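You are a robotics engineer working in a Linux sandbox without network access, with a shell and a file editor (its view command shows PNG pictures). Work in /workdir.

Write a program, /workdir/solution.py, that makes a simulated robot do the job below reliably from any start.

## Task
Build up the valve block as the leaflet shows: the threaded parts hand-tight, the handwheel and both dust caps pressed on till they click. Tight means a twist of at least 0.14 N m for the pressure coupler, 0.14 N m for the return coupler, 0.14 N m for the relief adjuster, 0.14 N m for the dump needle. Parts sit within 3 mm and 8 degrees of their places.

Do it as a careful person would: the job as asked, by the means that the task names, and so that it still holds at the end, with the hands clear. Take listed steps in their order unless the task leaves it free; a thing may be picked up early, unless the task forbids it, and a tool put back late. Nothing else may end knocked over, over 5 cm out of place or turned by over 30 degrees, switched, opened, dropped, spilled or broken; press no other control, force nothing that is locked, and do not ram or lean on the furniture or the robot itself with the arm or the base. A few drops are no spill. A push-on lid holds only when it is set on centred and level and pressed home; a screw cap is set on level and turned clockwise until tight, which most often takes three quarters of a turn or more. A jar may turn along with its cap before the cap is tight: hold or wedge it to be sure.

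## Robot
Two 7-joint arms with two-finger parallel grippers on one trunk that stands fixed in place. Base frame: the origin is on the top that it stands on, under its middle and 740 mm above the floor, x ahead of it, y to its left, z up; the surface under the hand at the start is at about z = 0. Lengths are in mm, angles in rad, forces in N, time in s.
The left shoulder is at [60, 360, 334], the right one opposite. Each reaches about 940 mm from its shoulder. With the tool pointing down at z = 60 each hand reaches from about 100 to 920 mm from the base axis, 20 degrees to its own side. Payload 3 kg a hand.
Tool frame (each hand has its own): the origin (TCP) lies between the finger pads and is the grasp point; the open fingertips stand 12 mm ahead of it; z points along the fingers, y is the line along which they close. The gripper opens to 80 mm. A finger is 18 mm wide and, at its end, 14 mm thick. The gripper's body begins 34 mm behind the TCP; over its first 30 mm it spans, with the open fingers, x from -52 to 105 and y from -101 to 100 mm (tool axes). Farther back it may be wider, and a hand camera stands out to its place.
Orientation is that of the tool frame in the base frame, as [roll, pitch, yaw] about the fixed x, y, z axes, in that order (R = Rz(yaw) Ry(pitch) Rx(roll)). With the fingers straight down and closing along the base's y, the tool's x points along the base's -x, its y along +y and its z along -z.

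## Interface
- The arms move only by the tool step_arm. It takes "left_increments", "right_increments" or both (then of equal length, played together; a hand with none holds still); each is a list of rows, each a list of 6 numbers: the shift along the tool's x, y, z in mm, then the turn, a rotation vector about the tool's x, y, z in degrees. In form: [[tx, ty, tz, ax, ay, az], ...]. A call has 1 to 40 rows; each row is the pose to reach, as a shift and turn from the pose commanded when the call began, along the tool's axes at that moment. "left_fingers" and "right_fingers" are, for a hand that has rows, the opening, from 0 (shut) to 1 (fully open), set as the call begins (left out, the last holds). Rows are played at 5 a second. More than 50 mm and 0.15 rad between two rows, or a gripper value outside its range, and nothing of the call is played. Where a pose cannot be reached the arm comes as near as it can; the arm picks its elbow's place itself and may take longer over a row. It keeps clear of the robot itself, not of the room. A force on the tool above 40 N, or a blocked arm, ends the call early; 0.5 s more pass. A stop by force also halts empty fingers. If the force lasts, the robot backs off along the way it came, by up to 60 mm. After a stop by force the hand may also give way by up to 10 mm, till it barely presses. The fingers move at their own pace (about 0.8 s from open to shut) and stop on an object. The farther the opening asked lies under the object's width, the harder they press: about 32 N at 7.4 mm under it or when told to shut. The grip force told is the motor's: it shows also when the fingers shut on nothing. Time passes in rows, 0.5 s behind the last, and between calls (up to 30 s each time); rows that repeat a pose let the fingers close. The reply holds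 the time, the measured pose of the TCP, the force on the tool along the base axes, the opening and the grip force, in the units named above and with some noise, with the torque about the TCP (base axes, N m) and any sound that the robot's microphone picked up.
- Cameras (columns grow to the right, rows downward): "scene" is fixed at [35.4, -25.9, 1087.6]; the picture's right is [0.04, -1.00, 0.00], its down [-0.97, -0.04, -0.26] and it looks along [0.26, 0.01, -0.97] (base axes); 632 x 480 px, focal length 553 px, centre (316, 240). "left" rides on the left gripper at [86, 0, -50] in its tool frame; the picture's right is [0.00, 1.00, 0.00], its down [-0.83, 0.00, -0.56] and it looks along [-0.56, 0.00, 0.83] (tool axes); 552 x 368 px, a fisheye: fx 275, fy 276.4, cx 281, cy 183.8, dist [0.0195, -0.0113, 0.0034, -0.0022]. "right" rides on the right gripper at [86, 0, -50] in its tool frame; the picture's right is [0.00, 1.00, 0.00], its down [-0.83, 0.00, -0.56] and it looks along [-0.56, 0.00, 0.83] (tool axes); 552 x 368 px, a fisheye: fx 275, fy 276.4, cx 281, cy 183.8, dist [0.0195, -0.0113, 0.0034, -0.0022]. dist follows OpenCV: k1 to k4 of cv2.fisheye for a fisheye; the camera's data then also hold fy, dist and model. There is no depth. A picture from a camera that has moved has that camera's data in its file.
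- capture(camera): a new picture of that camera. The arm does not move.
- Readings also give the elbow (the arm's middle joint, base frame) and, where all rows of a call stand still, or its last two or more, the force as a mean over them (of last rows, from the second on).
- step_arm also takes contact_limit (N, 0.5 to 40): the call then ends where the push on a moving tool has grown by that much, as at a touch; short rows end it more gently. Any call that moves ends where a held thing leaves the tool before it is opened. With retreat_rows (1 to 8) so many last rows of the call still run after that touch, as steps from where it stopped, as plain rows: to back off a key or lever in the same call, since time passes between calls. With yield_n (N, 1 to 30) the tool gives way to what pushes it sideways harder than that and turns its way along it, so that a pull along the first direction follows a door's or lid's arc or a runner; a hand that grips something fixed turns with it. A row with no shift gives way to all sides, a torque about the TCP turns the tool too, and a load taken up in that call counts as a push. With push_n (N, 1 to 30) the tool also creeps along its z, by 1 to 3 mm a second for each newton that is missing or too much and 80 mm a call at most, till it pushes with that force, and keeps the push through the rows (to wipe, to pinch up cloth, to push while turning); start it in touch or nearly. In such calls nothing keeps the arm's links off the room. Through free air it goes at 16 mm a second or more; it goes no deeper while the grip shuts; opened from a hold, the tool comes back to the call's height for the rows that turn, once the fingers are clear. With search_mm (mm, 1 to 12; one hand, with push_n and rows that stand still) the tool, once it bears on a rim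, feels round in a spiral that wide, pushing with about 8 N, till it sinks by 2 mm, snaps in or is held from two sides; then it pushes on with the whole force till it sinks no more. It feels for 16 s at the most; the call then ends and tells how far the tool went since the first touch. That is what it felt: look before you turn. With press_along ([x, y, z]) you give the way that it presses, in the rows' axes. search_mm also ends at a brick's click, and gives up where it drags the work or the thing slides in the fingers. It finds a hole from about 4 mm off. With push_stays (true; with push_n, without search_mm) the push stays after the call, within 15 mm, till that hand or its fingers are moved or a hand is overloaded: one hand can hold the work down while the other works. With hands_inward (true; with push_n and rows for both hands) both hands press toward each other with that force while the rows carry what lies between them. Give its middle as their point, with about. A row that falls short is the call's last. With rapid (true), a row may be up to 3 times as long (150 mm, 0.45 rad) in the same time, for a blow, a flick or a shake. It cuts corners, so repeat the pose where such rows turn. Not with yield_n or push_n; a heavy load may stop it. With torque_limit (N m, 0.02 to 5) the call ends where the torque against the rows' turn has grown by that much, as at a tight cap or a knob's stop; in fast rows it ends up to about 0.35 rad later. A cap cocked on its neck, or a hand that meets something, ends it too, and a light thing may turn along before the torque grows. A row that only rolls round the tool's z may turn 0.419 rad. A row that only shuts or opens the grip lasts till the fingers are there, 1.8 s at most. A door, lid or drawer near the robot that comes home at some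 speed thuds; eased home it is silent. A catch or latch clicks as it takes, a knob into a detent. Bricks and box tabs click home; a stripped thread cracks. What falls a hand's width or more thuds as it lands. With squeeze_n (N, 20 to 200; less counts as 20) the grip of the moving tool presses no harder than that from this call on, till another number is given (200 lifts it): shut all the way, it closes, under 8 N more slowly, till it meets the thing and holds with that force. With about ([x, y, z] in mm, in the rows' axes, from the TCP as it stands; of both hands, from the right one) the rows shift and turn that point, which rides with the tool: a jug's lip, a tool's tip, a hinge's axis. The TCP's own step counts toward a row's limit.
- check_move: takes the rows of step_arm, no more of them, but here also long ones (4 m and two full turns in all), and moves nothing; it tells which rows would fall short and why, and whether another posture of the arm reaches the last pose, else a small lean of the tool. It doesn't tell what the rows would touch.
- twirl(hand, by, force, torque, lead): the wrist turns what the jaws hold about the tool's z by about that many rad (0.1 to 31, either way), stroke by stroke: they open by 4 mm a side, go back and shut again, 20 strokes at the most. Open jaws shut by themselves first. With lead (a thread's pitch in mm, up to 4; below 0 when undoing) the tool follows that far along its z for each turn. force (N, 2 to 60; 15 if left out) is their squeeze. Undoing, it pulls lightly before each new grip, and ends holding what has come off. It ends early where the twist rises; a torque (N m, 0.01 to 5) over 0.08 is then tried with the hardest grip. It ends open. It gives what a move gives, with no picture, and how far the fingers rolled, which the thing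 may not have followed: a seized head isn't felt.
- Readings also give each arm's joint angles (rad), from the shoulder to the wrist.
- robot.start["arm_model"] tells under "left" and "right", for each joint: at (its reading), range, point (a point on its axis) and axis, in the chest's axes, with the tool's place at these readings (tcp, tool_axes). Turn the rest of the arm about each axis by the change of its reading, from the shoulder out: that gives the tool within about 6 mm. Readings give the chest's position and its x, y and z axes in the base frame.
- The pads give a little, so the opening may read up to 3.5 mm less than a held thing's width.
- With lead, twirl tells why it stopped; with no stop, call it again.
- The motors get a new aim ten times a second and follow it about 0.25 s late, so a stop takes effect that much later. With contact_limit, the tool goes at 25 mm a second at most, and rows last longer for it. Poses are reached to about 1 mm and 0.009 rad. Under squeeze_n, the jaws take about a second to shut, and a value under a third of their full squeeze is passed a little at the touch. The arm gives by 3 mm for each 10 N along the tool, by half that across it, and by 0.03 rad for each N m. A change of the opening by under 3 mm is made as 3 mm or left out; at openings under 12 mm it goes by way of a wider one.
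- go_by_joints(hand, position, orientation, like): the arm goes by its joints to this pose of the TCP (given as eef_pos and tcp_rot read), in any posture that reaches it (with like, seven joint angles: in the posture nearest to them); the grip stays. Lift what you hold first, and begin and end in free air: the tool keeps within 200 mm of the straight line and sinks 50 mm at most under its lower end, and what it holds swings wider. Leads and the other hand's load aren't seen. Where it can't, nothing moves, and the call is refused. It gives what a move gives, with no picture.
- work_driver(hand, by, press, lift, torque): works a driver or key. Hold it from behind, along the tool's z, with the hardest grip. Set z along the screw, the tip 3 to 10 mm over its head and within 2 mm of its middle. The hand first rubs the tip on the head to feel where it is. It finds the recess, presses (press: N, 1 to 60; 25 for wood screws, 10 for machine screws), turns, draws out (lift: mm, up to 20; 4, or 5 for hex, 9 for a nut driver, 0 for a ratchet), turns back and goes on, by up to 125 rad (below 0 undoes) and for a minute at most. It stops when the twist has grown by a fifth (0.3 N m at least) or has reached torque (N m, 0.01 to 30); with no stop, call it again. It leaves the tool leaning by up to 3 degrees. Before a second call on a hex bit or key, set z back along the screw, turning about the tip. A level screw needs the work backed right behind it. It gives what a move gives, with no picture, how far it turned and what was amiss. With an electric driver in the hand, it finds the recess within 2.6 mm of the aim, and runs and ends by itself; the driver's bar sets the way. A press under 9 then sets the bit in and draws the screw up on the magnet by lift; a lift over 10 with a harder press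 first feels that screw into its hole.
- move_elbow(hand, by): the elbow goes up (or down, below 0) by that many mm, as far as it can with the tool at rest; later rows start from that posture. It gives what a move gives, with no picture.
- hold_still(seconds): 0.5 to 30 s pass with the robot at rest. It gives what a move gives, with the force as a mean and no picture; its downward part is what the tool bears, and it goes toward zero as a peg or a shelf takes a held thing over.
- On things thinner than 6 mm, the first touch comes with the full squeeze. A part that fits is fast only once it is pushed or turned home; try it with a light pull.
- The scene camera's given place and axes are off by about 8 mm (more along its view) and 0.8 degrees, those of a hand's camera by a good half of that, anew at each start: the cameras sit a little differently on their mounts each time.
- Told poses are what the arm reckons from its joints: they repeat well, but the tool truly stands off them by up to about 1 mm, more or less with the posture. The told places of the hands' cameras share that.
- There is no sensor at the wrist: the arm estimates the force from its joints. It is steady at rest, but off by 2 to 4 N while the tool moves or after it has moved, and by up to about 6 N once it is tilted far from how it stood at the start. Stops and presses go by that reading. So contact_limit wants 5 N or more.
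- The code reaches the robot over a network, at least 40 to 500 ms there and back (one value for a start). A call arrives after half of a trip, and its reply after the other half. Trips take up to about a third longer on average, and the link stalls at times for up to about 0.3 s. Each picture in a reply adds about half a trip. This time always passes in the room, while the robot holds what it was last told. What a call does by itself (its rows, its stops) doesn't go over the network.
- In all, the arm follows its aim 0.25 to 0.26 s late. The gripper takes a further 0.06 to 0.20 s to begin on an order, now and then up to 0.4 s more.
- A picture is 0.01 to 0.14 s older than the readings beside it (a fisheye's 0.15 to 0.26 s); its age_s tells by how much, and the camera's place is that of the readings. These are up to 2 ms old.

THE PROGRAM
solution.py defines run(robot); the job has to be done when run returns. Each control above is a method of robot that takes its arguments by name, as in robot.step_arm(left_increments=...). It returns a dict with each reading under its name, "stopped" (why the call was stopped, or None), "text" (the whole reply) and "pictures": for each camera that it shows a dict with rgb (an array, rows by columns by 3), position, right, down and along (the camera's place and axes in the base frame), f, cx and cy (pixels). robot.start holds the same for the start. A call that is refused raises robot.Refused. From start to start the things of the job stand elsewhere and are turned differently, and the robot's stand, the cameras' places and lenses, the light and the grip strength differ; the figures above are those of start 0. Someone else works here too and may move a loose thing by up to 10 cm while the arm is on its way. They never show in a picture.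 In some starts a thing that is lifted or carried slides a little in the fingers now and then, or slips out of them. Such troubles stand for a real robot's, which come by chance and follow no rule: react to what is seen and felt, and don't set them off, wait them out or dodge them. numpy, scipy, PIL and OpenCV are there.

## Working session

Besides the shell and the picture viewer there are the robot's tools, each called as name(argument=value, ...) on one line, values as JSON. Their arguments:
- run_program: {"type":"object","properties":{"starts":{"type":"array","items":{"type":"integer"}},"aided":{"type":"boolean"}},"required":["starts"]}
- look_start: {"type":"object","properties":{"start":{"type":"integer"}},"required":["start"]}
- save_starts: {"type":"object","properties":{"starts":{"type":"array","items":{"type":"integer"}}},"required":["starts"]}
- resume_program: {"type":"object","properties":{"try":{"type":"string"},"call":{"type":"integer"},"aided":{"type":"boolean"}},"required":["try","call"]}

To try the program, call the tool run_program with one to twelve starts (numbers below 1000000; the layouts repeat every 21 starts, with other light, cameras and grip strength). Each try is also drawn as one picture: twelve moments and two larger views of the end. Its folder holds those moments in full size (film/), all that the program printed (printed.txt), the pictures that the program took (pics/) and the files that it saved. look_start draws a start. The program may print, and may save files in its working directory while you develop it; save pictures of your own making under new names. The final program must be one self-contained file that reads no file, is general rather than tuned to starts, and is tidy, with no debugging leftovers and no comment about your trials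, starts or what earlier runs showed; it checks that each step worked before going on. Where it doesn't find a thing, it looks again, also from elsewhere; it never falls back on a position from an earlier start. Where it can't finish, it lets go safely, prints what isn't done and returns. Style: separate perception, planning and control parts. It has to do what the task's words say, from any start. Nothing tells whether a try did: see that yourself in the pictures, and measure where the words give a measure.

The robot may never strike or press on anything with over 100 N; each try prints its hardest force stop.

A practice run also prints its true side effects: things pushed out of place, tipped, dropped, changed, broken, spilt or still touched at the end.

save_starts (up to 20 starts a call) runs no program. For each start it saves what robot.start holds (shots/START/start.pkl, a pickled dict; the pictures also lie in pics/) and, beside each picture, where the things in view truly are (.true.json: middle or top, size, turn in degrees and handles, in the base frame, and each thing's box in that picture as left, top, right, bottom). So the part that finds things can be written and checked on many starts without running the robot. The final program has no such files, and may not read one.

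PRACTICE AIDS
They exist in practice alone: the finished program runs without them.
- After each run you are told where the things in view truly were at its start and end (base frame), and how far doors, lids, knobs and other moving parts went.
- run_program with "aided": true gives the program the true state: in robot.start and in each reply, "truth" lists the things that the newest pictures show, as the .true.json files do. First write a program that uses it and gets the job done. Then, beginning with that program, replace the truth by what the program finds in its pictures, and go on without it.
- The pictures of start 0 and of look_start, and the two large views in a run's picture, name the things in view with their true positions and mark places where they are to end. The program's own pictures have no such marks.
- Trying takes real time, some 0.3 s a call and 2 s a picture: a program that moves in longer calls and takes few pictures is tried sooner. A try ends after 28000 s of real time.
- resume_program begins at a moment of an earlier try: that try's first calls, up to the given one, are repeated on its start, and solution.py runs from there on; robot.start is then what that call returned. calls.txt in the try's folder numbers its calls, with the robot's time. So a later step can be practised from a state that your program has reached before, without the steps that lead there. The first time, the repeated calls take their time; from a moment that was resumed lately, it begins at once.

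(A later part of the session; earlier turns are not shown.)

run_program(starts=[9,16,10,1,17,19,20,14], aided=true)

```text
start 9: the program ran to its end; ended at 2394 s after 979 calls; force stops 0; side effects: none; picture: runs/020_start9/film.png
truly, at the start (base frame, mm): check poppet middle [60.0, -81.0, 21.0], turned -11.0 degrees; check spring middle [336.0, -88.0, 16.0], turned 21.0 degrees; check poppet middle [54.0, -148.0, 21.0], turned -23.0 degrees; check spring middle [376.0, -271.0, 16.0], turned -179.0 degrees; relief poppet middle [340.0, -353.0, 21.0], turned 3.0 degrees; relief spring middle [407.0, -181.0, 16.0], turned 1.0 degrees; return coupler middle [105.0, -606.0, 28.0], turned 27.0 degrees; relief adjuster middle [274.0, -669.0, 19.0], turned -153.0 degrees; dump needle middle [50.0, -580.0, 28.0], turned 26.0 degrees; pressure dust cap middle [206.0, -618.0, 9.0], turned -39.0 degrees; return dust cap middle [413.0, -535.0, 12.0], turned -26.0 degrees; leaflet middle [553.0, -255.0, 133.0], turned -97.0 degrees
truly, at the end (base frame, mm): pressure coupler middle [268.0, -194.0, 83.0], turned -58.0 degrees; return coupler middle [268.0, -266.0, 78.0], turned 89.0 degrees; relief adjuster middle [212.0, -194.0, 69.0], turned -15.0 degrees; dump needle middle [212.0, -266.0, 70.0], turned 137.0 degrees; pressure dust cap middle [268.0, -194.0, 119.0], turned 38.0 degrees; return dust cap middle [268.0, -266.0, 101.0], turned 36.0 degrees; dump handwheel middle [212.0, -266.0, 95.0], turned -121.0 degrees
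1517 #656 dump needle at DUMP: the fingers did not close on the dump needle as they should
2394 #957 The valve block is built up.
2394 #957 cpu 168 mem 292

start 16: the program ran to its end; ended at 2043 s after 881 calls; force stops 0; side effects: none; picture: runs/020_start16/film.png
truly, at the start (base frame, mm): check poppet middle [401.0, 44.0, 21.0], turned -133.0 degrees; check spring middle [432.0, 193.0, 16.0], turned 18.0 degrees; check poppet middle [196.0, 42.0, 21.0], turned 179.0 degrees; check spring middle [180.0, -42.0, 16.0], turned 124.0 degrees; relief poppet middle [407.0, -35.0, 21.0], turned 46.0 degrees; relief spring middle [322.0, -188.0, 26.0], turned -51.0 degrees; pressure coupler middle [153.0, -159.0, 33.0], turned -153.0 degrees; return coupler middle [313.0, -495.0, 28.0], turned 32.0 degrees; relief adjuster middle [415.0, -359.0, 19.0], turned -70.0 degrees; dump needle middle [174.0, -271.0, 28.0], turned 19.0 degrees; pressure dust cap middle [184.0, -352.0, 9.0], turned 31.0 degrees; return dust cap middle [200.0, -435.0, 12.0], turned 16.0 degrees; dump handwheel middle [292.0, 403.0, 9.0], turned 57.0 degrees; leaflet middle [552.0, -82.0, 133.0], turned -92.0 degrees; coupler board middle [290.0, -315.0, 12.0], turned -90.0 degrees; poppet board middle [290.0, 155.0, 10.0], turned -90.0 degrees
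truly, at the end (base frame, mm): pressure coupler middle [318.0, -44.0, 83.0], turned -120.0 degrees; return coupler middle [318.0, -116.0, 78.0], turned 123.0 degrees; relief adjuster middle [262.0, -44.0, 69.0], turned -24.0 degrees; dump needle middle [262.0, -116.0, 70.0], turned 49.0 degrees; pressure dust cap middle [184.0, -352.0, 9.0], turned 31.0 degrees; return dust cap middle [480.0, -420.0, 12.0], turned 1.0 degrees; dump handwheel middle [262.0, -116.0, 95.0], turned -109.0 degrees
1842 #791 pressure dust cap at P: found no way to take the pressure dust cap
1861 #798 pressure dust cap at P: found no way to take the pressure dust cap
1882 #805 pressure dust cap at P: found no way to take the pressure dust cap
1913 #817 pressure dust cap at P: found no way to take the pressure dust cap
1941 #827 pressure dust cap at P: found no way to take the pressure dust cap
1967 #837 pressure dust cap at P: found no way to take the pressure dust cap
1996 #849 pressure dust cap at P: found no way to take the pressure dust cap
2021 #859 pressure dust cap at P: found no way to take the pressure dust cap
2021 #859 Stopped: gave up on the pressure dust cap at P.
2042 #863 Not done: pressure dust cap at P, return dust cap at T.
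2042 #863 cpu 207 mem 319

start 10: the program ran to its end; ended at 1934 s after 930 calls; force stops 0; side effects: none; picture: runs/020_start10/film.png
truly, at the start (base frame, mm): check poppet middle [360.0, 190.0, 21.0], turned 130.0 degrees; check spring middle [419.0, 36.0, 16.0], turned 107.0 degrees; check poppet middle [77.0, 35.0, 21.0], turned -42.0 degrees; check spring middle [381.0, 1.0, 16.0], turned 106.0 degrees; relief poppet middle [459.0, -130.0, 7.0], turned 127.0 degrees; relief spring middle [359.0, -229.0, 26.0], turned 125.0 degrees; pressure coupler middle [357.0, -95.0, 43.0], turned 11.0 degrees; return coupler middle [419.0, -186.0, 13.0], turned 96.0 degrees; relief adjuster middle [258.0, -596.0, 19.0], turned -20.0 degrees; dump needle middle [116.0, -118.0, 28.0], turned -62.0 degrees; pressure dust cap middle [166.0, -529.0, 9.0], turned -48.0 degrees; return dust cap middle [424.0, -337.0, 12.0], turned -55.0 degrees; dump handwheel middle [212.0, 236.0, 9.0], turned 57.0 degrees; leaflet middle [576.0, -75.0, 133.0], turned -86.0 degrees; coupler board middle [290.0, -415.0, 12.0], turned -90.0 degrees; poppet board middle [290.0, 55.0, 10.0], turned -90.0 degrees
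truly, at the end (base frame, mm): pressure coupler middle [318.0, -144.0, 83.0], turned -2.0 degrees; return coupler middle [318.0, -216.0, 78.0], turned -119.0 degrees; relief adjuster middle [262.0, -144.0, 69.0], turned 73.0 degrees; dump needle middle [262.0, -216.0, 70.0], turned -118.0 degrees; pressure dust cap middle [318.0, -144.0, 117.0], turned 12.0 degrees; return dust cap middle [318.0, -216.0, 100.0], turned -53.0 degrees; dump handwheel middle [262.0, -216.0, 95.0], turned 102.0 degrees
1934 #926 The valve block is built up.
1934 #926 cpu 93 mem 287

start 1: the program crashed; ended at 3003 s after 1375 calls; force stops 0; side effects: none; picture: runs/020_start1/film.png
truly, at the start (base frame, mm): check poppet middle [128.0, 115.0, 21.0], turned -166.0 degrees; check spring middle [264.0, 50.0, 26.0], turned 174.0 degrees; check poppet middle [361.0, -67.0, 31.0], turned -152.0 degrees; check spring middle [423.0, 80.0, 16.0], turned 175.0 degrees; relief poppet middle [107.0, -31.0, 21.0], turned -39.0 degrees; relief spring middle [195.0, 88.0, 8.0], turned -108.0 degrees; pressure coupler middle [158.0, 24.0, 33.0], turned 179.0 degrees; return coupler middle [400.0, -24.0, 28.0], turned 177.0 degrees; relief adjuster middle [324.0, -448.0, 19.0], turned 131.0 degrees; dump needle middle [510.0, -371.0, 28.0], turned 92.0 degrees; pressure dust cap middle [75.0, -95.0, 9.0], turned 168.0 degrees; return dust cap middle [176.0, -231.0, 12.0], turned 59.0 degrees; dump handwheel middle [445.0, 297.0, 9.0], turned 76.0 degrees; leaflet middle [580.0, -86.0, 133.0], turned -96.0 degrees; poppet board middle [290.0, 205.0, 10.0], turned -90.0 degrees; coupler board middle [290.0, -265.0, 12.0], turned -90.0 degrees
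truly, at the end (base frame, mm): pressure coupler middle [318.0, 6.0, 83.0], turned 151.0 degrees; return coupler middle [318.0, -66.0, 78.0], turned -120.0 degrees; relief adjuster middle [262.0, 6.0, 70.0], turned -9.0 degrees; pressure dust cap middle [75.0, -95.0, 9.0], turned 168.0 degrees; return dust cap middle [176.0, -231.0, 12.0], turned 59.0 degrees; dump handwheel middle [445.0, 297.0, 9.0], turned 76.0 degrees; poppet board middle [290.0, 205.0, 10.0], turned -90.0 degrees; coupler board middle [289.0, -265.0, 12.0], turned -89.0 degrees; leaflet middle [581.0, -86.0, 133.0], turned -96.0 degrees
nt, 40) + 1)[1:], whole), opening, **options)
  File "solution.py", line 1726, in _rows
    return self.order("step_arm", **{f"{hand}_increments": rows.tolist()}, **options)
           ~~~~~~~~~~^^^^^^^^^^^^^^^^^^^^^^^^^^^^^^^^^^^^^^^^^^^^^^^^^^^^^^^^^^^^^^^^
  File "solution.py", line 2181, in order
    try: s=_order(self,control,**k)
           ~~~~~~^^^^^^^^^^^^^^^^^^
  File "solution.py", line 1636, in order
    self.reply = self.ask(control, **arguments)
                 ~~~~~~~~^^^^^^^^^^^^^^^^^^^^^^
  File "solution.py", line 2208, in ask
    if s.reply['clock']>LIMIT: raise TimeoutError('dev limit')
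                               ^^^^^^^^^^^^^^^^^^^^^^^^^^^^^^^
TimeoutError: dev limit

During handling of the above exception, another exception occurred:

Traceback (most recent call last):
  File "solution.py", line 2237, in run
    try: _run(robot)
         ~~~~^^^^^^^
  File "solution.py", line 2150, in run
    job.finish()
    ~~~~~~~~~~^^
  File "solution.py", line 2140, in finish
    self.arms.park(hand)
    ~~~~~~~~~~~~~~^^^^^^
  File "solution.py", line 1748, in park
    self.rig.travel(hand, self.plan.airspace(hand, 80, None, self.rig.posture(other(hand))), PARKED)
    ~~~~~~~~~~~~~~~^^^^^^^^^^^^^^^^^^^^^^^^^^^^^^^^^^^^^^^^^^^^^^^^^^^^^^^^^^^^^^^^^^^^^^^^^^^^^^^^^
  File "solution.py", line 2227, in travel
    try: _travel(s,h,sp,q)
         ~~~~~~~^^^^^^^^^^
  File "solution.py", line 1650, in travel
    self._stride(hand, waypoint, stride)
    ~~~~~~~~~~~~^^^^^^^^^^^^^^^^^^^^^^^^
  File "solution.py", line 1662, in _stride
    stop = self._by_joints(hand, posture)
  File "solution.py", line 1670, in _by_joints
    stop = self.order("go_by_joints", hand=hand, position=tool.p.tolist(), like=posture.tolist(),
  File "solution.py", line 2181, in order
    try: s=_order(self,control,**k)
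           ~~~~~~^^^^^^^^^^^^^^^^^^
  File "solution.py", line 1636, in order
    self.reply = self.ask(control, **arguments)
                 ~~~~~~~~^^^^^^^^^^^^^^^^^^^^^^
  File "solution.py", line 2208, in ask
    if s.reply['clock']>LIMIT: raise TimeoutError('dev limit')
                               ^^^^^^^^^^^^^^^^^^^^^^^^^^^^^^^
TimeoutError: dev limit

start 17: the program ran to its end; ended at 1800 s after 889 calls; force stops 0; side effects: none; picture: runs/020_start17/film.png
truly, at the start (base frame, mm): check poppet middle [296.0, 318.0, 21.0], turned -14.0 degrees; check spring middle [166.0, -143.0, 16.0], turned -68.0 degrees; check poppet middle [428.0, 51.0, 21.0], turned 101.0 degrees; check spring middle [176.0, 256.0, 16.0], turned -132.0 degrees; relief poppet middle [138.0, 78.0, 21.0], turned -25.0 degrees; relief spring middle [193.0, 295.0, 16.0], turned 11.0 degrees; pressure coupler middle [391.0, -1.0, 33.0], turned -143.0 degrees; return coupler middle [413.0, -377.0, 28.0], turned 141.0 degrees; relief adjuster middle [419.0, -286.0, 19.0], turned -65.0 degrees; dump needle middle [96.0, -193.0, 28.0], turned 66.0 degrees; pressure dust cap middle [385.0, -463.0, 9.0], turned 172.0 degrees; dump handwheel middle [95.0, -26.0, 9.0], turned -157.0 degrees; leaflet middle [575.0, -121.0, 133.0], turned -84.0 degrees; poppet board middle [290.0, 155.0, 10.0], turned -90.0 degrees; coupler board middle [290.0, -315.0, 12.0], turned -90.0 degrees
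truly, at the end (base frame, mm): pressure coupler middle [318.0, -44.0, 83.0], turned -126.0 degrees; return coupler middle [318.0, -116.0, 78.0], turned -174.0 degrees; relief adjuster middle [262.0, -44.0, 69.0], turned -18.0 degrees; dump needle middle [262.0, -116.0, 70.0], turned 91.0 degrees; pressure dust cap middle [318.0, -44.0, 119.0], turned -112.0 degrees; return dust cap middle [318.0, -116.0, 100.0], turned -134.0 degrees; dump handwheel middle [262.0, -116.0, 95.0], turned -172.0 degrees
318 #184 check poppet at T: the part slipped out of the fingers
666 #405 relief spring at RELIEF: the relief spring is no longer where it was
1800 #888 The valve block is built up.
1800 #888 cpu 149 mem 345

start 19: the program ran to its end; ended at 1800 s after 843 calls; force stops 0; side effects: none; picture: runs/020_start19/film.png
truly, at the start (base frame, mm): check poppet middle [168.0, 56.0, 21.0], turned 45.0 degrees; check spring middle [263.0, 222.0, 16.0], turned -70.0 degrees; check poppet middle [437.0, -16.0, 21.0], turned 61.0 degrees; check spring middle [183.0, 133.0, 16.0], turned 133.0 degrees; relief poppet middle [361.0, -232.0, 31.0], turned -156.0 degrees; relief spring middle [375.0, 5.0, 16.0], turned -117.0 degrees; pressure coupler middle [397.0, -494.0, 33.0], turned -65.0 degrees; return coupler middle [398.0, -592.0, 28.0], turned 118.0 degrees; relief adjuster middle [294.0, -314.0, 16.0], turned -180.0 degrees; dump needle middle [124.0, -157.0, 28.0], turned -80.0 degrees; pressure dust cap middle [181.0, -247.0, 9.0], turned -2.0 degrees; return dust cap middle [427.0, -419.0, 12.0], turned -44.0 degrees; dump handwheel middle [160.0, -44.0, 9.0], turned -5.0 degrees; leaflet middle [606.0, -162.0, 133.0], turned -81.0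 degrees; coupler board middle [290.0, -415.0, 12.0], turned -90.0 degrees; poppet board middle [290.0, 55.0, 10.0], turned -90.0 degrees
truly, at the end (base frame, mm): pressure coupler middle [318.0, -144.0, 83.0], turned -3.0 degrees; return coupler middle [318.0, -216.0, 78.0], turned 163.0 degrees; relief adjuster middle [262.0, -144.0, 69.0], turned -161.0 degrees; dump needle middle [262.0, -216.0, 70.0], turned -96.0 degrees; pressure dust cap middle [318.0, -144.0, 119.0], turned 13.0 degrees; return dust cap middle [318.0, -216.0, 101.0], turned -28.0 degrees; dump handwheel middle [262.0, -216.0, 95.0], turned -5.0 degrees
1800 #836 The valve block is built up.
1800 #836 cpu 73 mem 273

start 20: the program ran to its end; ended at 2321 s after 903 calls; force stops 0; side effects: none; picture: runs/020_start20/film.png
truly, at the start (base frame, mm): check poppet middle [393.0, 302.0, 21.0], turned -19.0 degrees; check spring middle [482.0, 527.0, 16.0], turned 171.0 degrees; check poppet middle [187.0, 448.0, 21.0], turned -52.0 degrees; check spring middle [43.0, 190.0, 16.0], turned 156.0 degrees; relief poppet middle [383.0, 219.0, 21.0], turned -114.0 degrees; relief spring middle [401.0, 65.0, 16.0], turned 130.0 degrees; pressure coupler middle [234.0, -266.0, 33.0], turned 70.0 degrees; return coupler middle [148.0, 10.0, 28.0], turned -77.0 degrees; relief adjuster middle [230.0, -216.0, 19.0], turned 78.0 degrees; dump needle middle [388.0, -228.0, 28.0], turned -32.0 degrees; pressure dust cap middle [306.0, -279.0, 9.0], turned 78.0 degrees; return dust cap middle [88.0, 3.0, 12.0], turned -83.0 degrees; dump handwheel middle [474.0, 343.0, 9.0], turned -137.0 degrees; leaflet middle [565.0, 1.0, 133.0], turned -96.0 degrees; poppet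 board middle [290.0, 355.0, 10.0], turned -90.0 degrees; coupler board middle [290.0, -115.0, 12.0], turned -90.0 degrees
truly, at the end (base frame, mm): pressure coupler middle [318.0, 156.0, 83.0], turned 87.0 degrees; return coupler middle [318.0, 84.0, 78.0], turned -62.0 degrees; relief adjuster middle [262.0, 156.0, 69.0], turned -25.0 degrees; pressure dust cap middle [318.0, 156.0, 119.0], turned 139.0 degrees; return dust cap middle [318.0, 84.0, 101.0], turned -68.0 degrees; dump handwheel middle [262.0, 84.0, 95.0], turned 163.0 degrees
861 #432 pressure coupler at P: the part slipped out of the fingers
2321 #903 The valve block is built up.
2321 #903 cpu 133 mem 319

start 14: the program ran to its end; ended at 1782 s after 883 calls; force stops 1, the hardest at 40 N; side effects: none; picture: runs/020_start14/film.png
truly, at the start (base frame, mm): check poppet middle [230.0, 282.0, 21.0], turned -28.0 degrees; check spring middle [328.0, 321.0, 16.0], turned -62.0 degrees; check poppet middle [429.0, 114.0, 21.0], turned 21.0 degrees; check spring middle [461.0, 202.0, 16.0], turned 111.0 degrees; relief poppet middle [177.0, -46.0, 7.0], turned -84.0 degrees; relief spring middle [138.0, -66.0, 16.0], turned -47.0 degrees; pressure coupler middle [258.0, -445.0, 33.0], turned 104.0 degrees; return coupler middle [168.0, -284.0, 28.0], turned 10.0 degrees; relief adjuster middle [222.0, -171.0, 29.0], turned -41.0 degrees; dump needle middle [326.0, -452.0, 28.0], turned -42.0 degrees; pressure dust cap middle [382.0, -459.0, 9.0], turned 82.0 degrees; dump handwheel middle [79.0, 137.0, 9.0], turned -134.0 degrees; leaflet middle [578.0, -206.0, 133.0], turned -76.0 degrees; poppet board middle [290.0, 155.0, 10.0], turned -90.0 degrees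; coupler board middle [290.0, -315.0, 12.0], turned -90.0 degrees
truly, at the end (base frame, mm): pressure coupler middle [318.0, -44.0, 83.0], turned -179.0 degrees; return coupler middle [318.0, -116.0, 78.0], turned 32.0 degrees; relief adjuster middle [262.0, -44.0, 69.0], turned 5.0 degrees; dump needle middle [262.0, -116.0, 70.0], turned 4.0 degrees; pressure dust cap middle [318.0, -44.0, 119.0], turned 156.0 degrees; return dust cap middle [318.0, -116.0, 101.0], turned 101.0 degrees; dump handwheel middle [262.0, -116.0, 95.0], turned -44.0 degrees
889 #520 return coupler at T: the hand did not get all the way down to the return coupler
1347 #694 dump needle at DUMP: stopped (left hand): the force on the tool passed its limit at 40 N (the readings are from after the stop); the commanded pose is now the measured one
1782 #880 The valve block is built up.
1782 #880 cpu 90 mem 270
```

```bash
cd /workdir; grep -n "PRINT\|!!\|BLOCKED\|CHECK SHORT\|searched\|survey" runs/020_start1/log.txt | cut -c1-420
```

```text
3:  256.8 #135 survey missing ['check spring'] [('relief spring', [195.0, 88.0, 8.0], 90, 0.71), ('return dust cap', [176.0, -231.0, 12.0], 0, 0.88), ('pressure dust cap', [76.0, -94.0, 9.0], 0, 0.87), ('dump handwheel', [446.0, 297.0, 8.0], 0, 0.8), ('pressure coupler', [158.0, 24.0, 33.0], 0, 0.61), ('relief adjuster', [324.0, -448.0, 19.0], 0, 0.6), ('relief poppet', [107.0, -31.0, 21.0], 0, 0.65), ('dump needle',
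68:  464.8 #229   !! go_by_joints left the robot refused: it found no way there; nothing moved [184.8 -76.7 200.3] [0.75, 0.03, 0.67, 2.4, -0.52, 0.97, -2.52] [1.75, 0.15, -0.23, 2.54, 0.08, 0.65, -3.14]
69:  467.4 #230   !! go_by_joints left the robot refused: it found no way there; nothing moved [120.5 -76.1 153.4] [1.26, 0.08, 0.21, 2.46, -0.23, 0.81, -2.81] [1.75, 0.14, -0.23, 2.51, 0.07, 0.65, -3.1]
70:  467.4 #230   !! go_by_joints left the robot refused: it found no way there; nothing moved [120.5 -76.1 153.4] [1.26, 0.08, 0.21, 2.46, -0.23, 0.81, -2.81] [1.75, 0.15, -0.23, 2.54, 0.08, 0.65, -3.14]
71:  467.4 #230 BLOCKED left the robot refused: it found no way there; nothing moved [1.26, 0.08, 0.21, 2.46, -0.23, 0.81, -2.81] [1.75, 0.15, -0.23, 2.54, 0.08, 0.65, -3.14]
81:  494.2 #246   !! step_arm left the part slipped out of the fingers [112.8 -53.  117.9] [1.0, 0.15, 0.43, 2.49, -0.05, 0.77, -2.98] 0
82:  494.2 #246 PRINT relief poppet at RELIEF: the part slipped out of the fingers
85:  524.4 #264 searched relief poppet ['relief poppet c[156.8 -54.2   7.4] tilt98.0 m0.61 s1923 ERR[ 0.8 -0.2  0.4] ttilt98']
194: 1064.5 #538   !! go_by_joints left the robot refused: it found no way there; nothing moved [ 254.4 -124.2  258.2] [1.87, 0.22, -0.63, 2.0, -0.11, 1.28, 1.24] [2.24, -0.13, -0.58, 2.58, -0.07, 0.68, 1.51]
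195: 1064.5 #538   !! go_by_joints left the robot refused: it found no way there; nothing moved [ 254.4 -124.2  258.2] [1.87, 0.22, -0.63, 2.0, -0.11, 1.28, 1.24] [2.24, -0.13, -0.58, 2.58, -0.07, 0.68, 1.51]
196: 1064.5 #538   !! go_by_joints left the robot refused: it found no way there; nothing moved [ 254.4 -124.2  258.2] [1.87, 0.22, -0.63, 2.0, -0.11, 1.28, 1.24] [2.24, -0.13, -0.58, 2.58, -0.07, 0.68, 1.51]
197: 1064.5 #538 BLOCKED left the robot refused: it found no way there; nothing moved [1.87, 0.22, -0.63, 2.0, -0.11, 1.28, 1.24] [2.24, -0.13, -0.58, 2.58, -0.07, 0.68, 1.51]
198: 1096.5 #553 survey missing ['check spring'] [('dump handwheel', [446.0, 298.0, 8.0], 0, 0.78), ('return dust cap', [176.0, -231.0, 12.0], 0, 0.84), ('relief spring', [195.0, 88.0, 8.0], 90, 0.66), ('relief adjuster', [325.0, -447.0, 19.0], 0, 0.52), ('pressure dust cap', [75.0, -96.0, 9.0], 0, 0.85), ('pressure coupler', [541.0, 390.0, 33.0], 0, 0.62), ('dump needle', [511.0, -370.0, 28.0], 0, 0.47), ('return co
199: 1096.5 #553 searched check spring []
200: 1370.1 #691 survey missing [] [('return dust cap', [176.0, -231.0, 12.0], 0, 0.84), ('relief spring', [195.0, 87.0, 8.0], 90, 0.72), ('pressure dust cap', [76.0, -96.0, 9.0], 0, 0.86), ('pressure coupler', [541.0, 390.0, 33.0], 0, 0.59), ('dump handwheel', [445.0, 297.0, 8.0], 0, 0.79), ('relief adjuster', [324.0, -448.0, 19.0], 0, 0.59), ('dump needle', [511.0, -371.0, 28.0], 0, 0.42), ('return coupler', [400.0
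201: 1370.1 #691 searched check spring ['check spring c[263.7  50.1  26. ] tilt0.0 m0.13 s163 ERR[-0.3  0.1  0. ] ttilt0']
203: 1417.5 #712 searched check spring ['check spring c[264.5  50.5  26. ] tilt0.0 m0.13 s147 ERR[0.5 0.5 0. ] ttilt0']
329: 1876.3 #888   !! step_arm right the part slipped out of the fingers [400.  -23.9 119.8] [-0.32, 0.39, 1.03, 2.44, -0.64, 0.59, -1.12] 0
330: 1876.3 #888 PRINT return coupler at T: the part slipped out of the fingers
333: 1910.8 #907 searched return coupler ['return coupler c[426.4  19.3  13. ] tilt97.0 m0.45 s2890 ERR[0.4 0.3 0. ] ttilt96']
419: 2222.4 #1022   !! go_by_joints right the part slipped out of the fingers [ 418.  -225.6  143.5] [-0.17, -0.05, 0.59, 2.66, -0.29, 0.72, -0.48] [-0.09, -0.05, 1.22, 2.56, -0.24, 0.77, -0.78]
420: 2222.4 #1022 PRINT relief adjuster at RELIEF: the part slipped out of the fingers
423: 2250.6 #1040 searched relief adjuster ['relief adjuster c[ 373.6 -197.6   16. ] tilt90.0 m0.39 s1936 ERR[-1.4 -0.6 -8. ] ttilt137']
429: 2281.6 #1053 PRINT relief adjuster at RELIEF: the relief adjuster is no longer where it was
432: 2312.4 #1073 searched relief adjuster ['relief adjuster c[ 374.4 -197.6   16. ] tilt90.0 m0.45 s2340 ERR[-0.6 -0.6 -8. ] ttilt137']
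438: 2349.8 #1087 PRINT relief adjuster at RELIEF: the relief adjuster is no longer where it was
441: 2381.2 #1105 searched relief adjuster ['relief adjuster c[ 373.6 -198.    16. ] tilt90.0 m0.42 s2183 ERR[-1.4 -1.  -8. ] ttilt137']
511: 2521.2 #1179 PRINT relief adjuster at RELIEF: the relief adjuster at RELIEF does not go in
524: 2549.6 #1193 PRINT relief adjuster at RELIEF: it is not in its port
527: 2717.0 #1275 searched relief adjuster ['relief adjuster c[481.4 123.3  16. ] tilt90.0 m0.60 s2712 ERR[0.4 0.3 0. ] ttilt90']
592: 3003.1 #1372 PRINT cpu 258 mem 373
```

```bash
cd /workdir && grep -n -B22 -A25 "passed its limit" runs/020_start14/log.txt | cut -c1-260 | head -90
```

```text
401- 1291.8 #660     step_arm right [ 318.2 -517.7   97.7] yaw147 w 80.1 F [1.0, -3.0, 0.8] M [0.36, -0.02, 0.03]   
402- 1300.3 #666 inspect dump needle c[ 326.5 -451.4   28. ] tilt0.0 m0.44 s1211 ERR[0.5 0.6 0. ] ttilt0
403- 1300.3 #666 plan ('right', 'pitch 15>15', 'w24.0 o43.6 cost 2.0 1.5 tot 4.7', 'to', [262.0, -116.0, 77.0]) cpu 77
404- 1304.3 #669     step_arm right [ 339.6 -458.1   84.5] yaw-30 w 44.0 F [0.0, -2.7, 2.1] M [0.23, 0.0, 0.1]   
405- 1305.4 #671 confirm dump needle c[ 326.2 -451.1   28. ] tilt0.0 m0.44 s1842 ERR[-0.3 -0.9  0.1] ttilt0
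406- 1306.6 #672     step_arm right [ 337.8 -458.    79.7] yaw-30 w 44.0 F [0.3, -2.3, 1.9] M [0.23, -0.06, 0.05]   
407- 1307.4 #673     step_arm right [ 335.7 -456.7   73. ] yaw-30 w 44.0 F [1.4, -3.0, 2.9] M [0.42, -0.02, 0.04]   
408- 1309.8 #674     step_arm right [ 327.  -451.6   29.7] yaw-30 w 44.0 F [0.7, -3.7, 0.9] M [0.46, 0.08, 0.0]   
409- 1309.8 #674 LOWERED short -0.1 miss [1.  0.1 0.1]
410- 1311.0 #675     step_arm right [ 326.9 -451.5   29.7] yaw-30 w 26.4 F [0.7, -3.4, 1.0] M [0.47, 0.09, 0.0]   
411- 1313.5 #676     step_arm right [ 344.4 -462.   107.7] yaw-30 w 26.4 F [-0.8, 1.6, -2.5] M [-0.1, -0.17, 0.18]   
412- 1313.5 #676 insert
413- 1316.9 #679     step_arm right [ 262.  -116.1  107.6] yaw15 w 26.4 F [0.2, -1.8, 0.1] M [0.31, -0.1, 0.17]   
414- 1318.0 #681 HELD right dump needle c[ 262.1 -116.   105.8] tilt0.1 m0.00 s0 ERR[0.1 0.  0.2] ttilt0 pitch 15 drift [ 0.2 -0.3 -0. ] yaw 15
415- 1319.0 #682     step_arm right [ 262.3 -115.9  103. ] yaw15 w 26.4 F [1.3, -1.7, 1.7] M [0.33, -0.03, 0.2]   
416- 1319.8 #683     step_arm right [ 261.9 -116.    95.9] yaw15 w 26.4 F [-1.0, -1.9, 1.6] M [0.43, -0.26, 0.29]   
417- 1323.2 #684     step_arm right [ 262.2 -115.9   78.2] yaw15 w 26.4 F [-2.4, -2.0, 0.5] M [0.33, -0.16, 0.16]  stopped in row 13 (right hand): contact 
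418- 1323.2 #684 LOWERED short 1.2 miss [-0.4  0.1 -1.2]
419- 1324.2 #685     step_arm right [ 262.2 -115.8   78.2] yaw15 w 40.3 F [-0.9, -1.5, 0.1] M [0.3, -0.19, 0.15]   
420- 1325.8 #686     step_arm right [ 261.7 -116.2  128.4] yaw15 w 40.3 F [0.4, -2.3, -1.0] M [0.39, 0.03, 0.11]   
421- 1325.8 #686 ===== dump needle at DUMP
422- 1325.8 #686 screw
423: 1345.9 #693     go_by_joints left [301.  -50.6 130.4] yaw-136 w 0.0 F [-1.3, -0.6, 1.3] M [0.11, 0.14, 0.19]  stopped (left hand): the force on the tool passed its limit at 40 N (the readings are from after the stop); the commande 
424: 1346.8 #694 PRINT dump needle at DUMP: stopped (left hand): the force on the tool passed its limit at 40 N (the readings are from after the stop); the commanded pose is now the measured one
425- 1346.8 #694 ===== dump needle at DUMP
426- 1346.8 #694 screw
427- 1351.4 #697     step_arm left [ 262.  -116.1   82. ] yaw-130 w 38.1 F [-0.5, -1.6, -0.3] M [0.19, 0.11, 0.18]   
428- 1358.1 #698     twirl left [ 262.  -116.3   81.7] yaw170 w 41.8 F [0.5, -1.1, -0.9] M [0.16, 0.15, 0.32] {'fingers rolled': 1.047, 'strokes': 1}  
429- 1359.3 #699     step_arm left [ 262.4 -115.9   81.6] yaw-130 w 41.8 F [-0.4, -0.2, -0.5] M [0.1, 0.07, 0.18]   
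430- 1366.4 #700     twirl left [ 262.1 -116.3   82.1] yaw170 w 41.8 F [0.6, -1.4, -1.2] M [-0.03, 0.17, 0.18] {'fingers rolled': 1.047, 'strokes': 1}  
431- 1367.6 #701     step_arm left [ 262.  -116.3   82.1] yaw-129 w 41.8 F [1.1, -0.9, 0.5] M [0.12, 0.13, 0.06]   
432- 1374.3 #702     twirl left [ 261.7 -116.2   81.8] yaw170 w 41.6 F [-0.5, -1.4, 0.6] M [0.06, -0.05, 0.04] {'fingers rolled': 1.047, 'strokes': 1}  
433- 1375.5 #703     step_arm left [ 262.  -116.2   81.6] yaw-130 w 41.6 F [0.0, 0.9, 0.8] M [0.04, -0.05, 0.11]   
434- 1382.2 #704     twirl left [ 261.9 -116.3   81.1] yaw170 w 41.8 F [-0.1, -0.6, -1.0] M [0.07, -0.07, 0.34] {'fingers rolled': 1.047, 'strokes': 1}  
435- 1383.5 #705     step_arm left [ 262.4 -116.1   80.9] yaw-129 w 41.8 F [0.6, -0.2, -0.7] M [0.03, 0.35, 0.18]   
436- 1390.2 #706     twirl left [ 262.  -116.3   80.5] yaw170 w 41.8 F [1.0, -0.8, 0.1] M [-0.13, 0.28, 0.15] {'fingers rolled': 1.047, 'strokes': 1}  
437- 1391.4 #707     step_arm left [ 261.9 -116.3   80.8] yaw-130 w 41.8 F [0.4, -1.4, 0.0] M [0.2, 0.08, -0.01]   
438- 1398.1 #708     twirl left [ 261.8 -116.2   80.4] yaw170 w 41.8 F [-0.4, -1.1, 0.4] M [0.09, 0.22, 0.18] {'fingers rolled': 1.047, 'strokes': 1}  
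439- 1399.3 #709     step_arm left [ 262.4 -116.2   80.4] yaw-129 w 41.8 F [-0.6, -1.0, -1.3] M [0.14, -0.11, 0.19]   
440- 1406.0 #710     twirl left [ 262.2 -116.2   80.9] yaw170 w 41.8 F [1.5, -2.6, -0.2] M [0.3, 0.32, 0.15] {'fingers rolled': 1.047, 'strokes': 1}  
441- 1407.2 #711     step_arm left [ 262.  -116.2   80.8] yaw-130 w 41.8 F [0.4, -0.3, 0.1] M [0.09, 0.08, 0.15]   
442- 1413.9 #712     twirl left [ 261.9 -116.2   80.4] yaw170 w 41.6 F [0.6, -0.6, 0.6] M [0.1, 0.03, 0.22] {'fingers rolled': 1.047, 'strokes': 1}  
443- 1415.2 #713     step_arm left [ 261.8 -116.2   80.5] yaw-130 w 41.6 F [-0.2, -0.1, 0.9] M [0.03, 0.19, 0.28]   
444- 1421.9 #714     twirl left [ 261.7 -116.2   80.1] yaw170 w 41.6 F [0.7, -1.8, -1.1] M [0.26, 0.09, 0.31] {'fingers rolled': 1.047, 'strokes': 1}  
445- 1423.1 #715     step_arm left [ 262.4 -116.1   80.1] yaw-129 w 41.6 F [0.2, -0.5, -1.4] M [-0.07, 0.08, 0.08]   
446- 1429.8 #716     twirl left [ 261.9 -116.1   79.7] yaw170 w 41.8 F [0.4, -0.3, -0.5] M [0.01, 0.2, 0.38] {'fingers rolled': 1.047, 'strokes': 1}  
447- 1431.0 #717     step_arm left [ 261.5 -116.1   79.7] yaw-130 w 41.8 F [0.3, -0.2, -0.8] M [0.0, 0.11, 0.27]   
448- 1437.5 #718     twirl left [ 262.1 -116.1   79.4] yaw170 w 41.8 F [0.5, 0.5, -0.9] M [-0.04, 0.16, 0.16] {'fingers rolled': 1.047, 'strokes': 1}  
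449- 1438.7 #719     step_arm left [ 261.4 -116.4   80.1] yaw-130 w 41.8 F [0.6, -1.0, -0.6] M [0.31, -0.05, 0.09]   
```

```bash
cd /workdir && ls runs/020_start14 | head; sed -n 686,697p runs/020_start14/calls.txt | cut -c1-420
```

```text
calls.txt
film
film.png
log.txt
meta.pkl
pics
printed.txt
solution.py
686 1325.8 s step_arm
687 1329.6 s go_by_joints
688 1332.8 s go_by_joints
689 1336.4 s go_by_joints
690 1339.4 s go_by_joints
691 1342.5 s go_by_joints
692 1344.6 s go_by_joints
693 1345.9 s go_by_joints
694 1346.8 s go_by_joints
695 1348.5 s go_by_joints
696 1348.6 s check_move
697 1351.4 s step_arm
```

```bash
cd /workdir && sed -n 2,3p runs/020_start1/log.txt | cut -c1-900; sed -n 60,135p runs/020_start1/log.txt | cut -c1-220
```

```text
  130.9 #65 block [290.1 -29.9   0. ] leaflet [485. -76.   0.]
  256.8 #135 survey missing ['check spring'] [('relief spring', [195.0, 88.0, 8.0], 90, 0.71), ('return dust cap', [176.0, -231.0, 12.0], 0, 0.88), ('pressure dust cap', [76.0, -94.0, 9.0], 0, 0.87), ('dump handwheel', [446.0, 297.0, 8.0], 0, 0.8), ('pressure coupler', [158.0, 24.0, 33.0], 0, 0.61), ('relief adjuster', [324.0, -448.0, 19.0], 0, 0.6), ('relief poppet', [107.0, -31.0, 21.0], 0, 0.65), ('dump needle', [511.0, -371.0, 28.0], 0, 0.4), ('check spring', [424.0, 80.0, 16.0], 0, 0.52), ('return coupler', [401.0, -24.0, 28.0], 0, 0.37), ('check poppet', [127.0, 116.0, 21.0], 0, 0.47), ('check poppet', [361.0, -67.0, 31.0], 0, 0.29)]
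  428.8 #213     step_arm right [317.9 -66.6  92.7] yaw-0 w 0.0 F [-3.7, 2.1, -1.0] M [-0.25, -0.38, 0.14]   
  430.3 #214     step_arm right [317.9 -66.5  92.6] yaw0 w 25.9 F [-3.6, 2.1, -1.0] M [-0.22, -0.38, 0.13]   
  432.1 #215     step_arm right [318.1 -66.4  74.4] yaw0 w 25.9 F [-0.6, 2.3, 0.4] M [-0.08, -0.24, 0.13]   
  433.7 #216     step_arm right [318.3 -66.1  74.7] yaw0 w 6.1 F [-0.3, 1.4, 1.8] M [-0.05, -0.22, 0.17]   
  435.1 #217     step_arm right [318.3 -66.1  74.6] yaw0 w 26.2 F [-0.4, 1.3, 1.6] M [-0.05, -0.24, 0.17]   
  437.1 #218     step_arm right [317.9 -66.4 119.3] yaw0 w 26.2 F [-1.8, 1.0, -2.3] M [-0.27, -0.23, 0.0]   
  438.6 #220 GAUGE check poppet at T 30.2 home 30 true ([30.0, 72.0], 0, [-0.1, -0.0])
  438.6 #220 ===== relief poppet at RELIEF
  464.8 #229   !! go_by_joints left the robot refused: it found no way there; nothing moved [184.8 -76.7 200.3] [0.75, 0.03, 0.67, 2.4, -0.52, 0.97, -2.52] [1.75, 0.15, -0.23, 2.54, 0.08, 0.65, -3.14]
  467.4 #230   !! go_by_joints left the robot refused: it found no way there; nothing moved [120.5 -76.1 153.4] [1.26, 0.08, 0.21, 2.46, -0.23, 0.81, -2.81] [1.75, 0.14, -0.23, 2.51, 0.07, 0.65, -3.1]
  467.4 #230   !! go_by_joints left the robot refused: it found no way there; nothing moved [120.5 -76.1 153.4] [1.26, 0.08, 0.21, 2.46, -0.23, 0.81, -2.81] [1.75, 0.15, -0.23, 2.54, 0.08, 0.65, -3.14]
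  467.4 #230 BLOCKED left the robot refused: it found no way there; nothing moved [1.26, 0.08, 0.21, 2.46, -0.23, 0.81, -2.81] [1.75, 0.15, -0.23, 2.54, 0.08, 0.65, -3.14]
  476.3 #236 inspect relief poppet c[107.3 -31.1  21. ] tilt0.0 m0.72 s1598 ERR[ 0.3 -0.1  0. ] ttilt0
  476.3 #236 plan ('left', 'pitch 15>15', 'w9.0 o26.4 cost 1.0 1.5 tot 3.3', 'to', [262.0, 6.0, 78.0]) cpu 41
  483.0 #239     step_arm left [109.4 -39.8  70.9] yaw-75 w 26.6 F [0.9, -0.1, 1.2] M [0.09, 0.08, -0.01]   
  484.5 #241 confirm relief poppet c[107.3 -31.1  21. ] tilt0.0 m0.71 s2167 ERR[ 0.2 -0.3 -0.1] ttilt0
  486.6 #242     step_arm left [109.7 -39.   65.7] yaw-75 w 26.6 F [1.0, -0.6, 0.9] M [0.19, -0.01, 0.03]   
  487.8 #243     step_arm left [108.3 -36.7  59.5] yaw-75 w 26.6 F [1.3, -0.9, 0.8] M [0.1, -0.02, 0.06]   
  489.8 #244     step_arm left [107.5 -31.7  35.7] yaw-75 w 26.6 F [0.0, -1.4, 1.3] M [0.16, -0.13, 0.03]   
  489.8 #244 LOWERED short -0.1 miss [0.7 0.  0.1]
  491.5 #245     step_arm left [107.5 -31.6  35.5] yaw-75 w 8.3 F [-0.1, -1.4, 1.4] M [0.17, -0.12, 0.05]   
  494.2 #246   !! step_arm left the part slipped out of the fingers [112.8 -53.  117.9] [1.0, 0.15, 0.43, 2.49, -0.05, 0.77, -2.98] 0
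  494.2 #246 PRINT relief poppet at RELIEF: the part slipped out of the fingers
  496.4 #247     step_arm left [112.8 -53.1 117.8] yaw-75 w 80.0 F [0.1, -0.1, -1.0] M [0.11, 0.21, -0.23]   
  496.4 #247 ===== relief poppet at RELIEF
  524.4 #264 searched relief poppet ['relief poppet c[156.8 -54.2   7.4] tilt98.0 m0.61 s1923 ERR[ 0.8 -0.2  0.4] ttilt98']
  540.5 #271 inspect relief poppet c[156.8 -54.6   7.4] tilt98.0 m0.62 s1147 ERR[ 0.8 -0.6  0.4] ttilt98
  540.5 #271 plan None cpu 48
  540.5 #271 plan None cpu 49
  540.5 #271 plan None cpu 50
  540.5 #271 plan None cpu 51
  540.5 #271 plan ('left', 'pitch 0>0', 'w30.0 o50.5 cost 0.0 2.0 tot 3.5', 'to', [540.0, 390.0, 47.0]) cpu 51
  556.4 #278 inspect pressure coupler c[158.5  24.1  33. ] tilt0.0 m0.57 s2669 ERR[0.5 0.1 0. ] ttilt0
  556.4 #278 plan ('left', 'pitch 0>0', 'w30.0 o50.5 cost 0.0 2.0 tot 3.4', 'to', [540.0, 390.0, 47.0]) cpu 53
  563.2 #281     step_arm left [158.8  24.   94. ] yaw-30 w 49.9 F [-0.2, -0.6, 1.3] M [-0.03, -0.04, 0.09]   
  564.8 #283 confirm pressure coupler c[158.5  24.1  33. ] tilt0.0 m0.57 s4188 ERR[ 0.4 -0.3  0. ] ttilt0
  566.9 #284     step_arm left [158.3  23.9  89.3] yaw-30 w 49.9 F [0.0, -0.8, 0.8] M [0.15, -0.14, -0.05]   
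  568.2 #285     step_arm left [158.5  24.   81.9] yaw-30 w 49.9 F [0.7, -0.6, 0.7] M [-0.01, 0.05, -0.02]   
  570.8 #286     step_arm left [158.7  24.1  46.2] yaw-30 w 49.9 F [0.4, -0.7, 1.6] M [0.17, 0.05, 0.04]   
  570.8 #286 LOWERED short 0.2 miss [ 0.1 -0.1 -0.2]
  572.7 #287     step_arm left [158.6  24.1  46.1] yaw-30 w 29.1 F [0.7, -0.9, 1.7] M [0.22, 0.07, 0.05]   
  575.5 #288     step_arm left [158.8  24.1 127.4] yaw-30 w 29.1 F [-0.8, -0.3, -3.0] M [0.08, 0.05, -0.16]   
  575.5 #288 set_down
  583.2 #292     step_arm left [540.2 389.6  62.2] yaw0 w 29.1 F [-0.5, 0.0, -1.4] M [0.06, 0.08, -0.03]   
  584.6 #293     step_arm left [539.  390.2  54.6] yaw0 w 29.1 F [-0.4, -0.5, -1.5] M [0.16, 0.08, 0.04]   
  586.8 #294     step_arm left [540.3 389.5  46.2] yaw0 w 29.1 F [-0.7, -1.0, -2.1] M [0.14, -0.12, -0.09]   
  586.8 #294 LOWERED short 0.2 miss [ 0.3  0.5 -0.2]
  588.2 #295     step_arm left [540.3 389.7  46.1] yaw0 w 43.2 F [-0.7, -0.8, -0.4] M [0.13, -0.12, -0.09]   
  590.8 #296     step_arm left [539.3 389.1 125.4] yaw0 w 43.2 F [-0.5, -0.4, -1.4] M [0.14, 0.04, -0.3]   
  597.9 #299     step_arm left [159.4 -68.9  97.9] yaw-51 w 80.0 F [1.7, 0.4, -0.1] M [0.05, 0.25, -0.02]   
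  609.7 #306 inspect relief poppet c[156.8 -54.2   7.4] tilt98.0 m0.60 s1106 ERR[ 0.8 -0.2  0.4] ttilt98
  609.7 #306 plan None cpu 58
  609.7 #306 plan ('left', 'pitch 15>15', 'w9.0 o26.4 cost 0.3 2.6 tot 4.9', 'to', [407.0, 450.0, 16.0]) cpu 60
  624.0 #310     step_arm left [161.3 -54.7  46.7] yaw-8 w 26.6 F [0.3, -2.1, 1.0] M [0.24, 0.1, 0.11]   
  625.5 #312 confirm relief poppet c[156.5 -54.2   7.4] tilt98.0 m0.65 s1742 ERR[ 0.6  0.1 -0.2] ttilt98
  627.6 #313     step_arm left [162.4 -54.9  42.9] yaw-9 w 26.6 F [0.1, -2.2, 0.8] M [0.22, 0.23, 0.08]   
  628.9 #314     step_arm left [163.6 -55.5  35.2] yaw-9 w 26.6 F [0.7, -2.2, 1.2] M [0.24, 0.19, 0.05]   
  630.9 #315     step_arm left [168.8 -56.1  14.6] yaw-9 w 26.6 F [-0.4, -0.9, 0.8] M [0.2, 0.02, 0.04]   
  630.9 #315 LOWERED short -0.1 miss [-0.5 -0.1  0.1]
  632.3 #316     step_arm left [168.8 -56.2  14.6] yaw-9 w 8.0 F [-0.3, -1.1, 1.2] M [0.22, 0.05, 0.05]   
  635.9 #317     step_arm left [148.4 -53.7  94.4] yaw-8 w 8.0 F [1.0, -1.2, -2.5] M [0.18, 0.12, -0.17]   
  635.9 #317 set_down
  643.3 #321     step_arm left [407.  449.5  31.4] yaw-180 w 8.0 F [-0.8, 0.3, -0.2] M [0.13, 0.01, 0.0]   
  644.5 #322     step_arm left [407.3 449.9  23.4] yaw-180 w 8.0 F [-0.2, 0.5, 0.7] M [-0.09, 0.02, -0.02]   
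  646.9 #323     step_arm left [407.  450.2  15.9] yaw-180 w 8.0 F [0.2, 0.5, 1.3] M [0.04, -0.09, -0.06]  stopped in row 6 (left hand): contact 
  646.9 #323 LOWERED short 1.1 miss [ 0.4  0.2 -1. ]
  648.3 #324     step_arm left [407.  450.1  15.8] yaw-180 w 21.8 F [0.2, 0.3, 0.9] M [0.03, -0.08, -0.06]   
  650.9 #325     step_arm left [406.8 449.3  93.8] yaw-180 w 21.8 F [-0.4, -0.5, -1.2] M [0.06, -0.11, -0.16]   
  654.3 #327     step_arm left [450.7 397.   97.8] yaw168 w 79.7 F [0.4, 0.2, -0.5] M [-0.06, 0.06, -0.07]   
  664.0 #333 inspect relief poppet c[418.7 450.5   7.4] tilt98.0 m0.57 s1044 ERR[-0.3  0.5  0.4] ttilt98
  664.0 #333 plan ('left', 'pitch 25>73', 'w9.0 o26.4 cost 1.1 1.5 tot 6.2', 'to', [267.0, 15.0, 75.0]) cpu 74
  685.5 #337     step_arm left [401.9 450.1  48.4] yaw-180 w 26.2 F [1.8, -0.7, 0.3] M [0.23, 0.21, -0.03]   
  687.0 #339 confirm relief poppet c[419.  450.5   7.4] tilt98.0 m0.58 s1481 ERR[-0.1  0.5 -0.4] ttilt98
  689.1 #340     step_arm left [401.7 450.3  43.1] yaw-180 w 26.2 F [2.0, -0.7, 0.1] M [0.09, 0.23, 0.03]   
  690.3 #341     step_arm left [402.8 450.   36.6] yaw-180 w 26.2 F [0.5, -0.8, 0.4] M [0.12, 0.13, -0.03]   
  692.3 #342     step_arm left [401.9 450.8  15.4] yaw-180 w 26.2 F [1.5, -1.4, 0.7] M [0.31, 0.16, 0.08]   
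```

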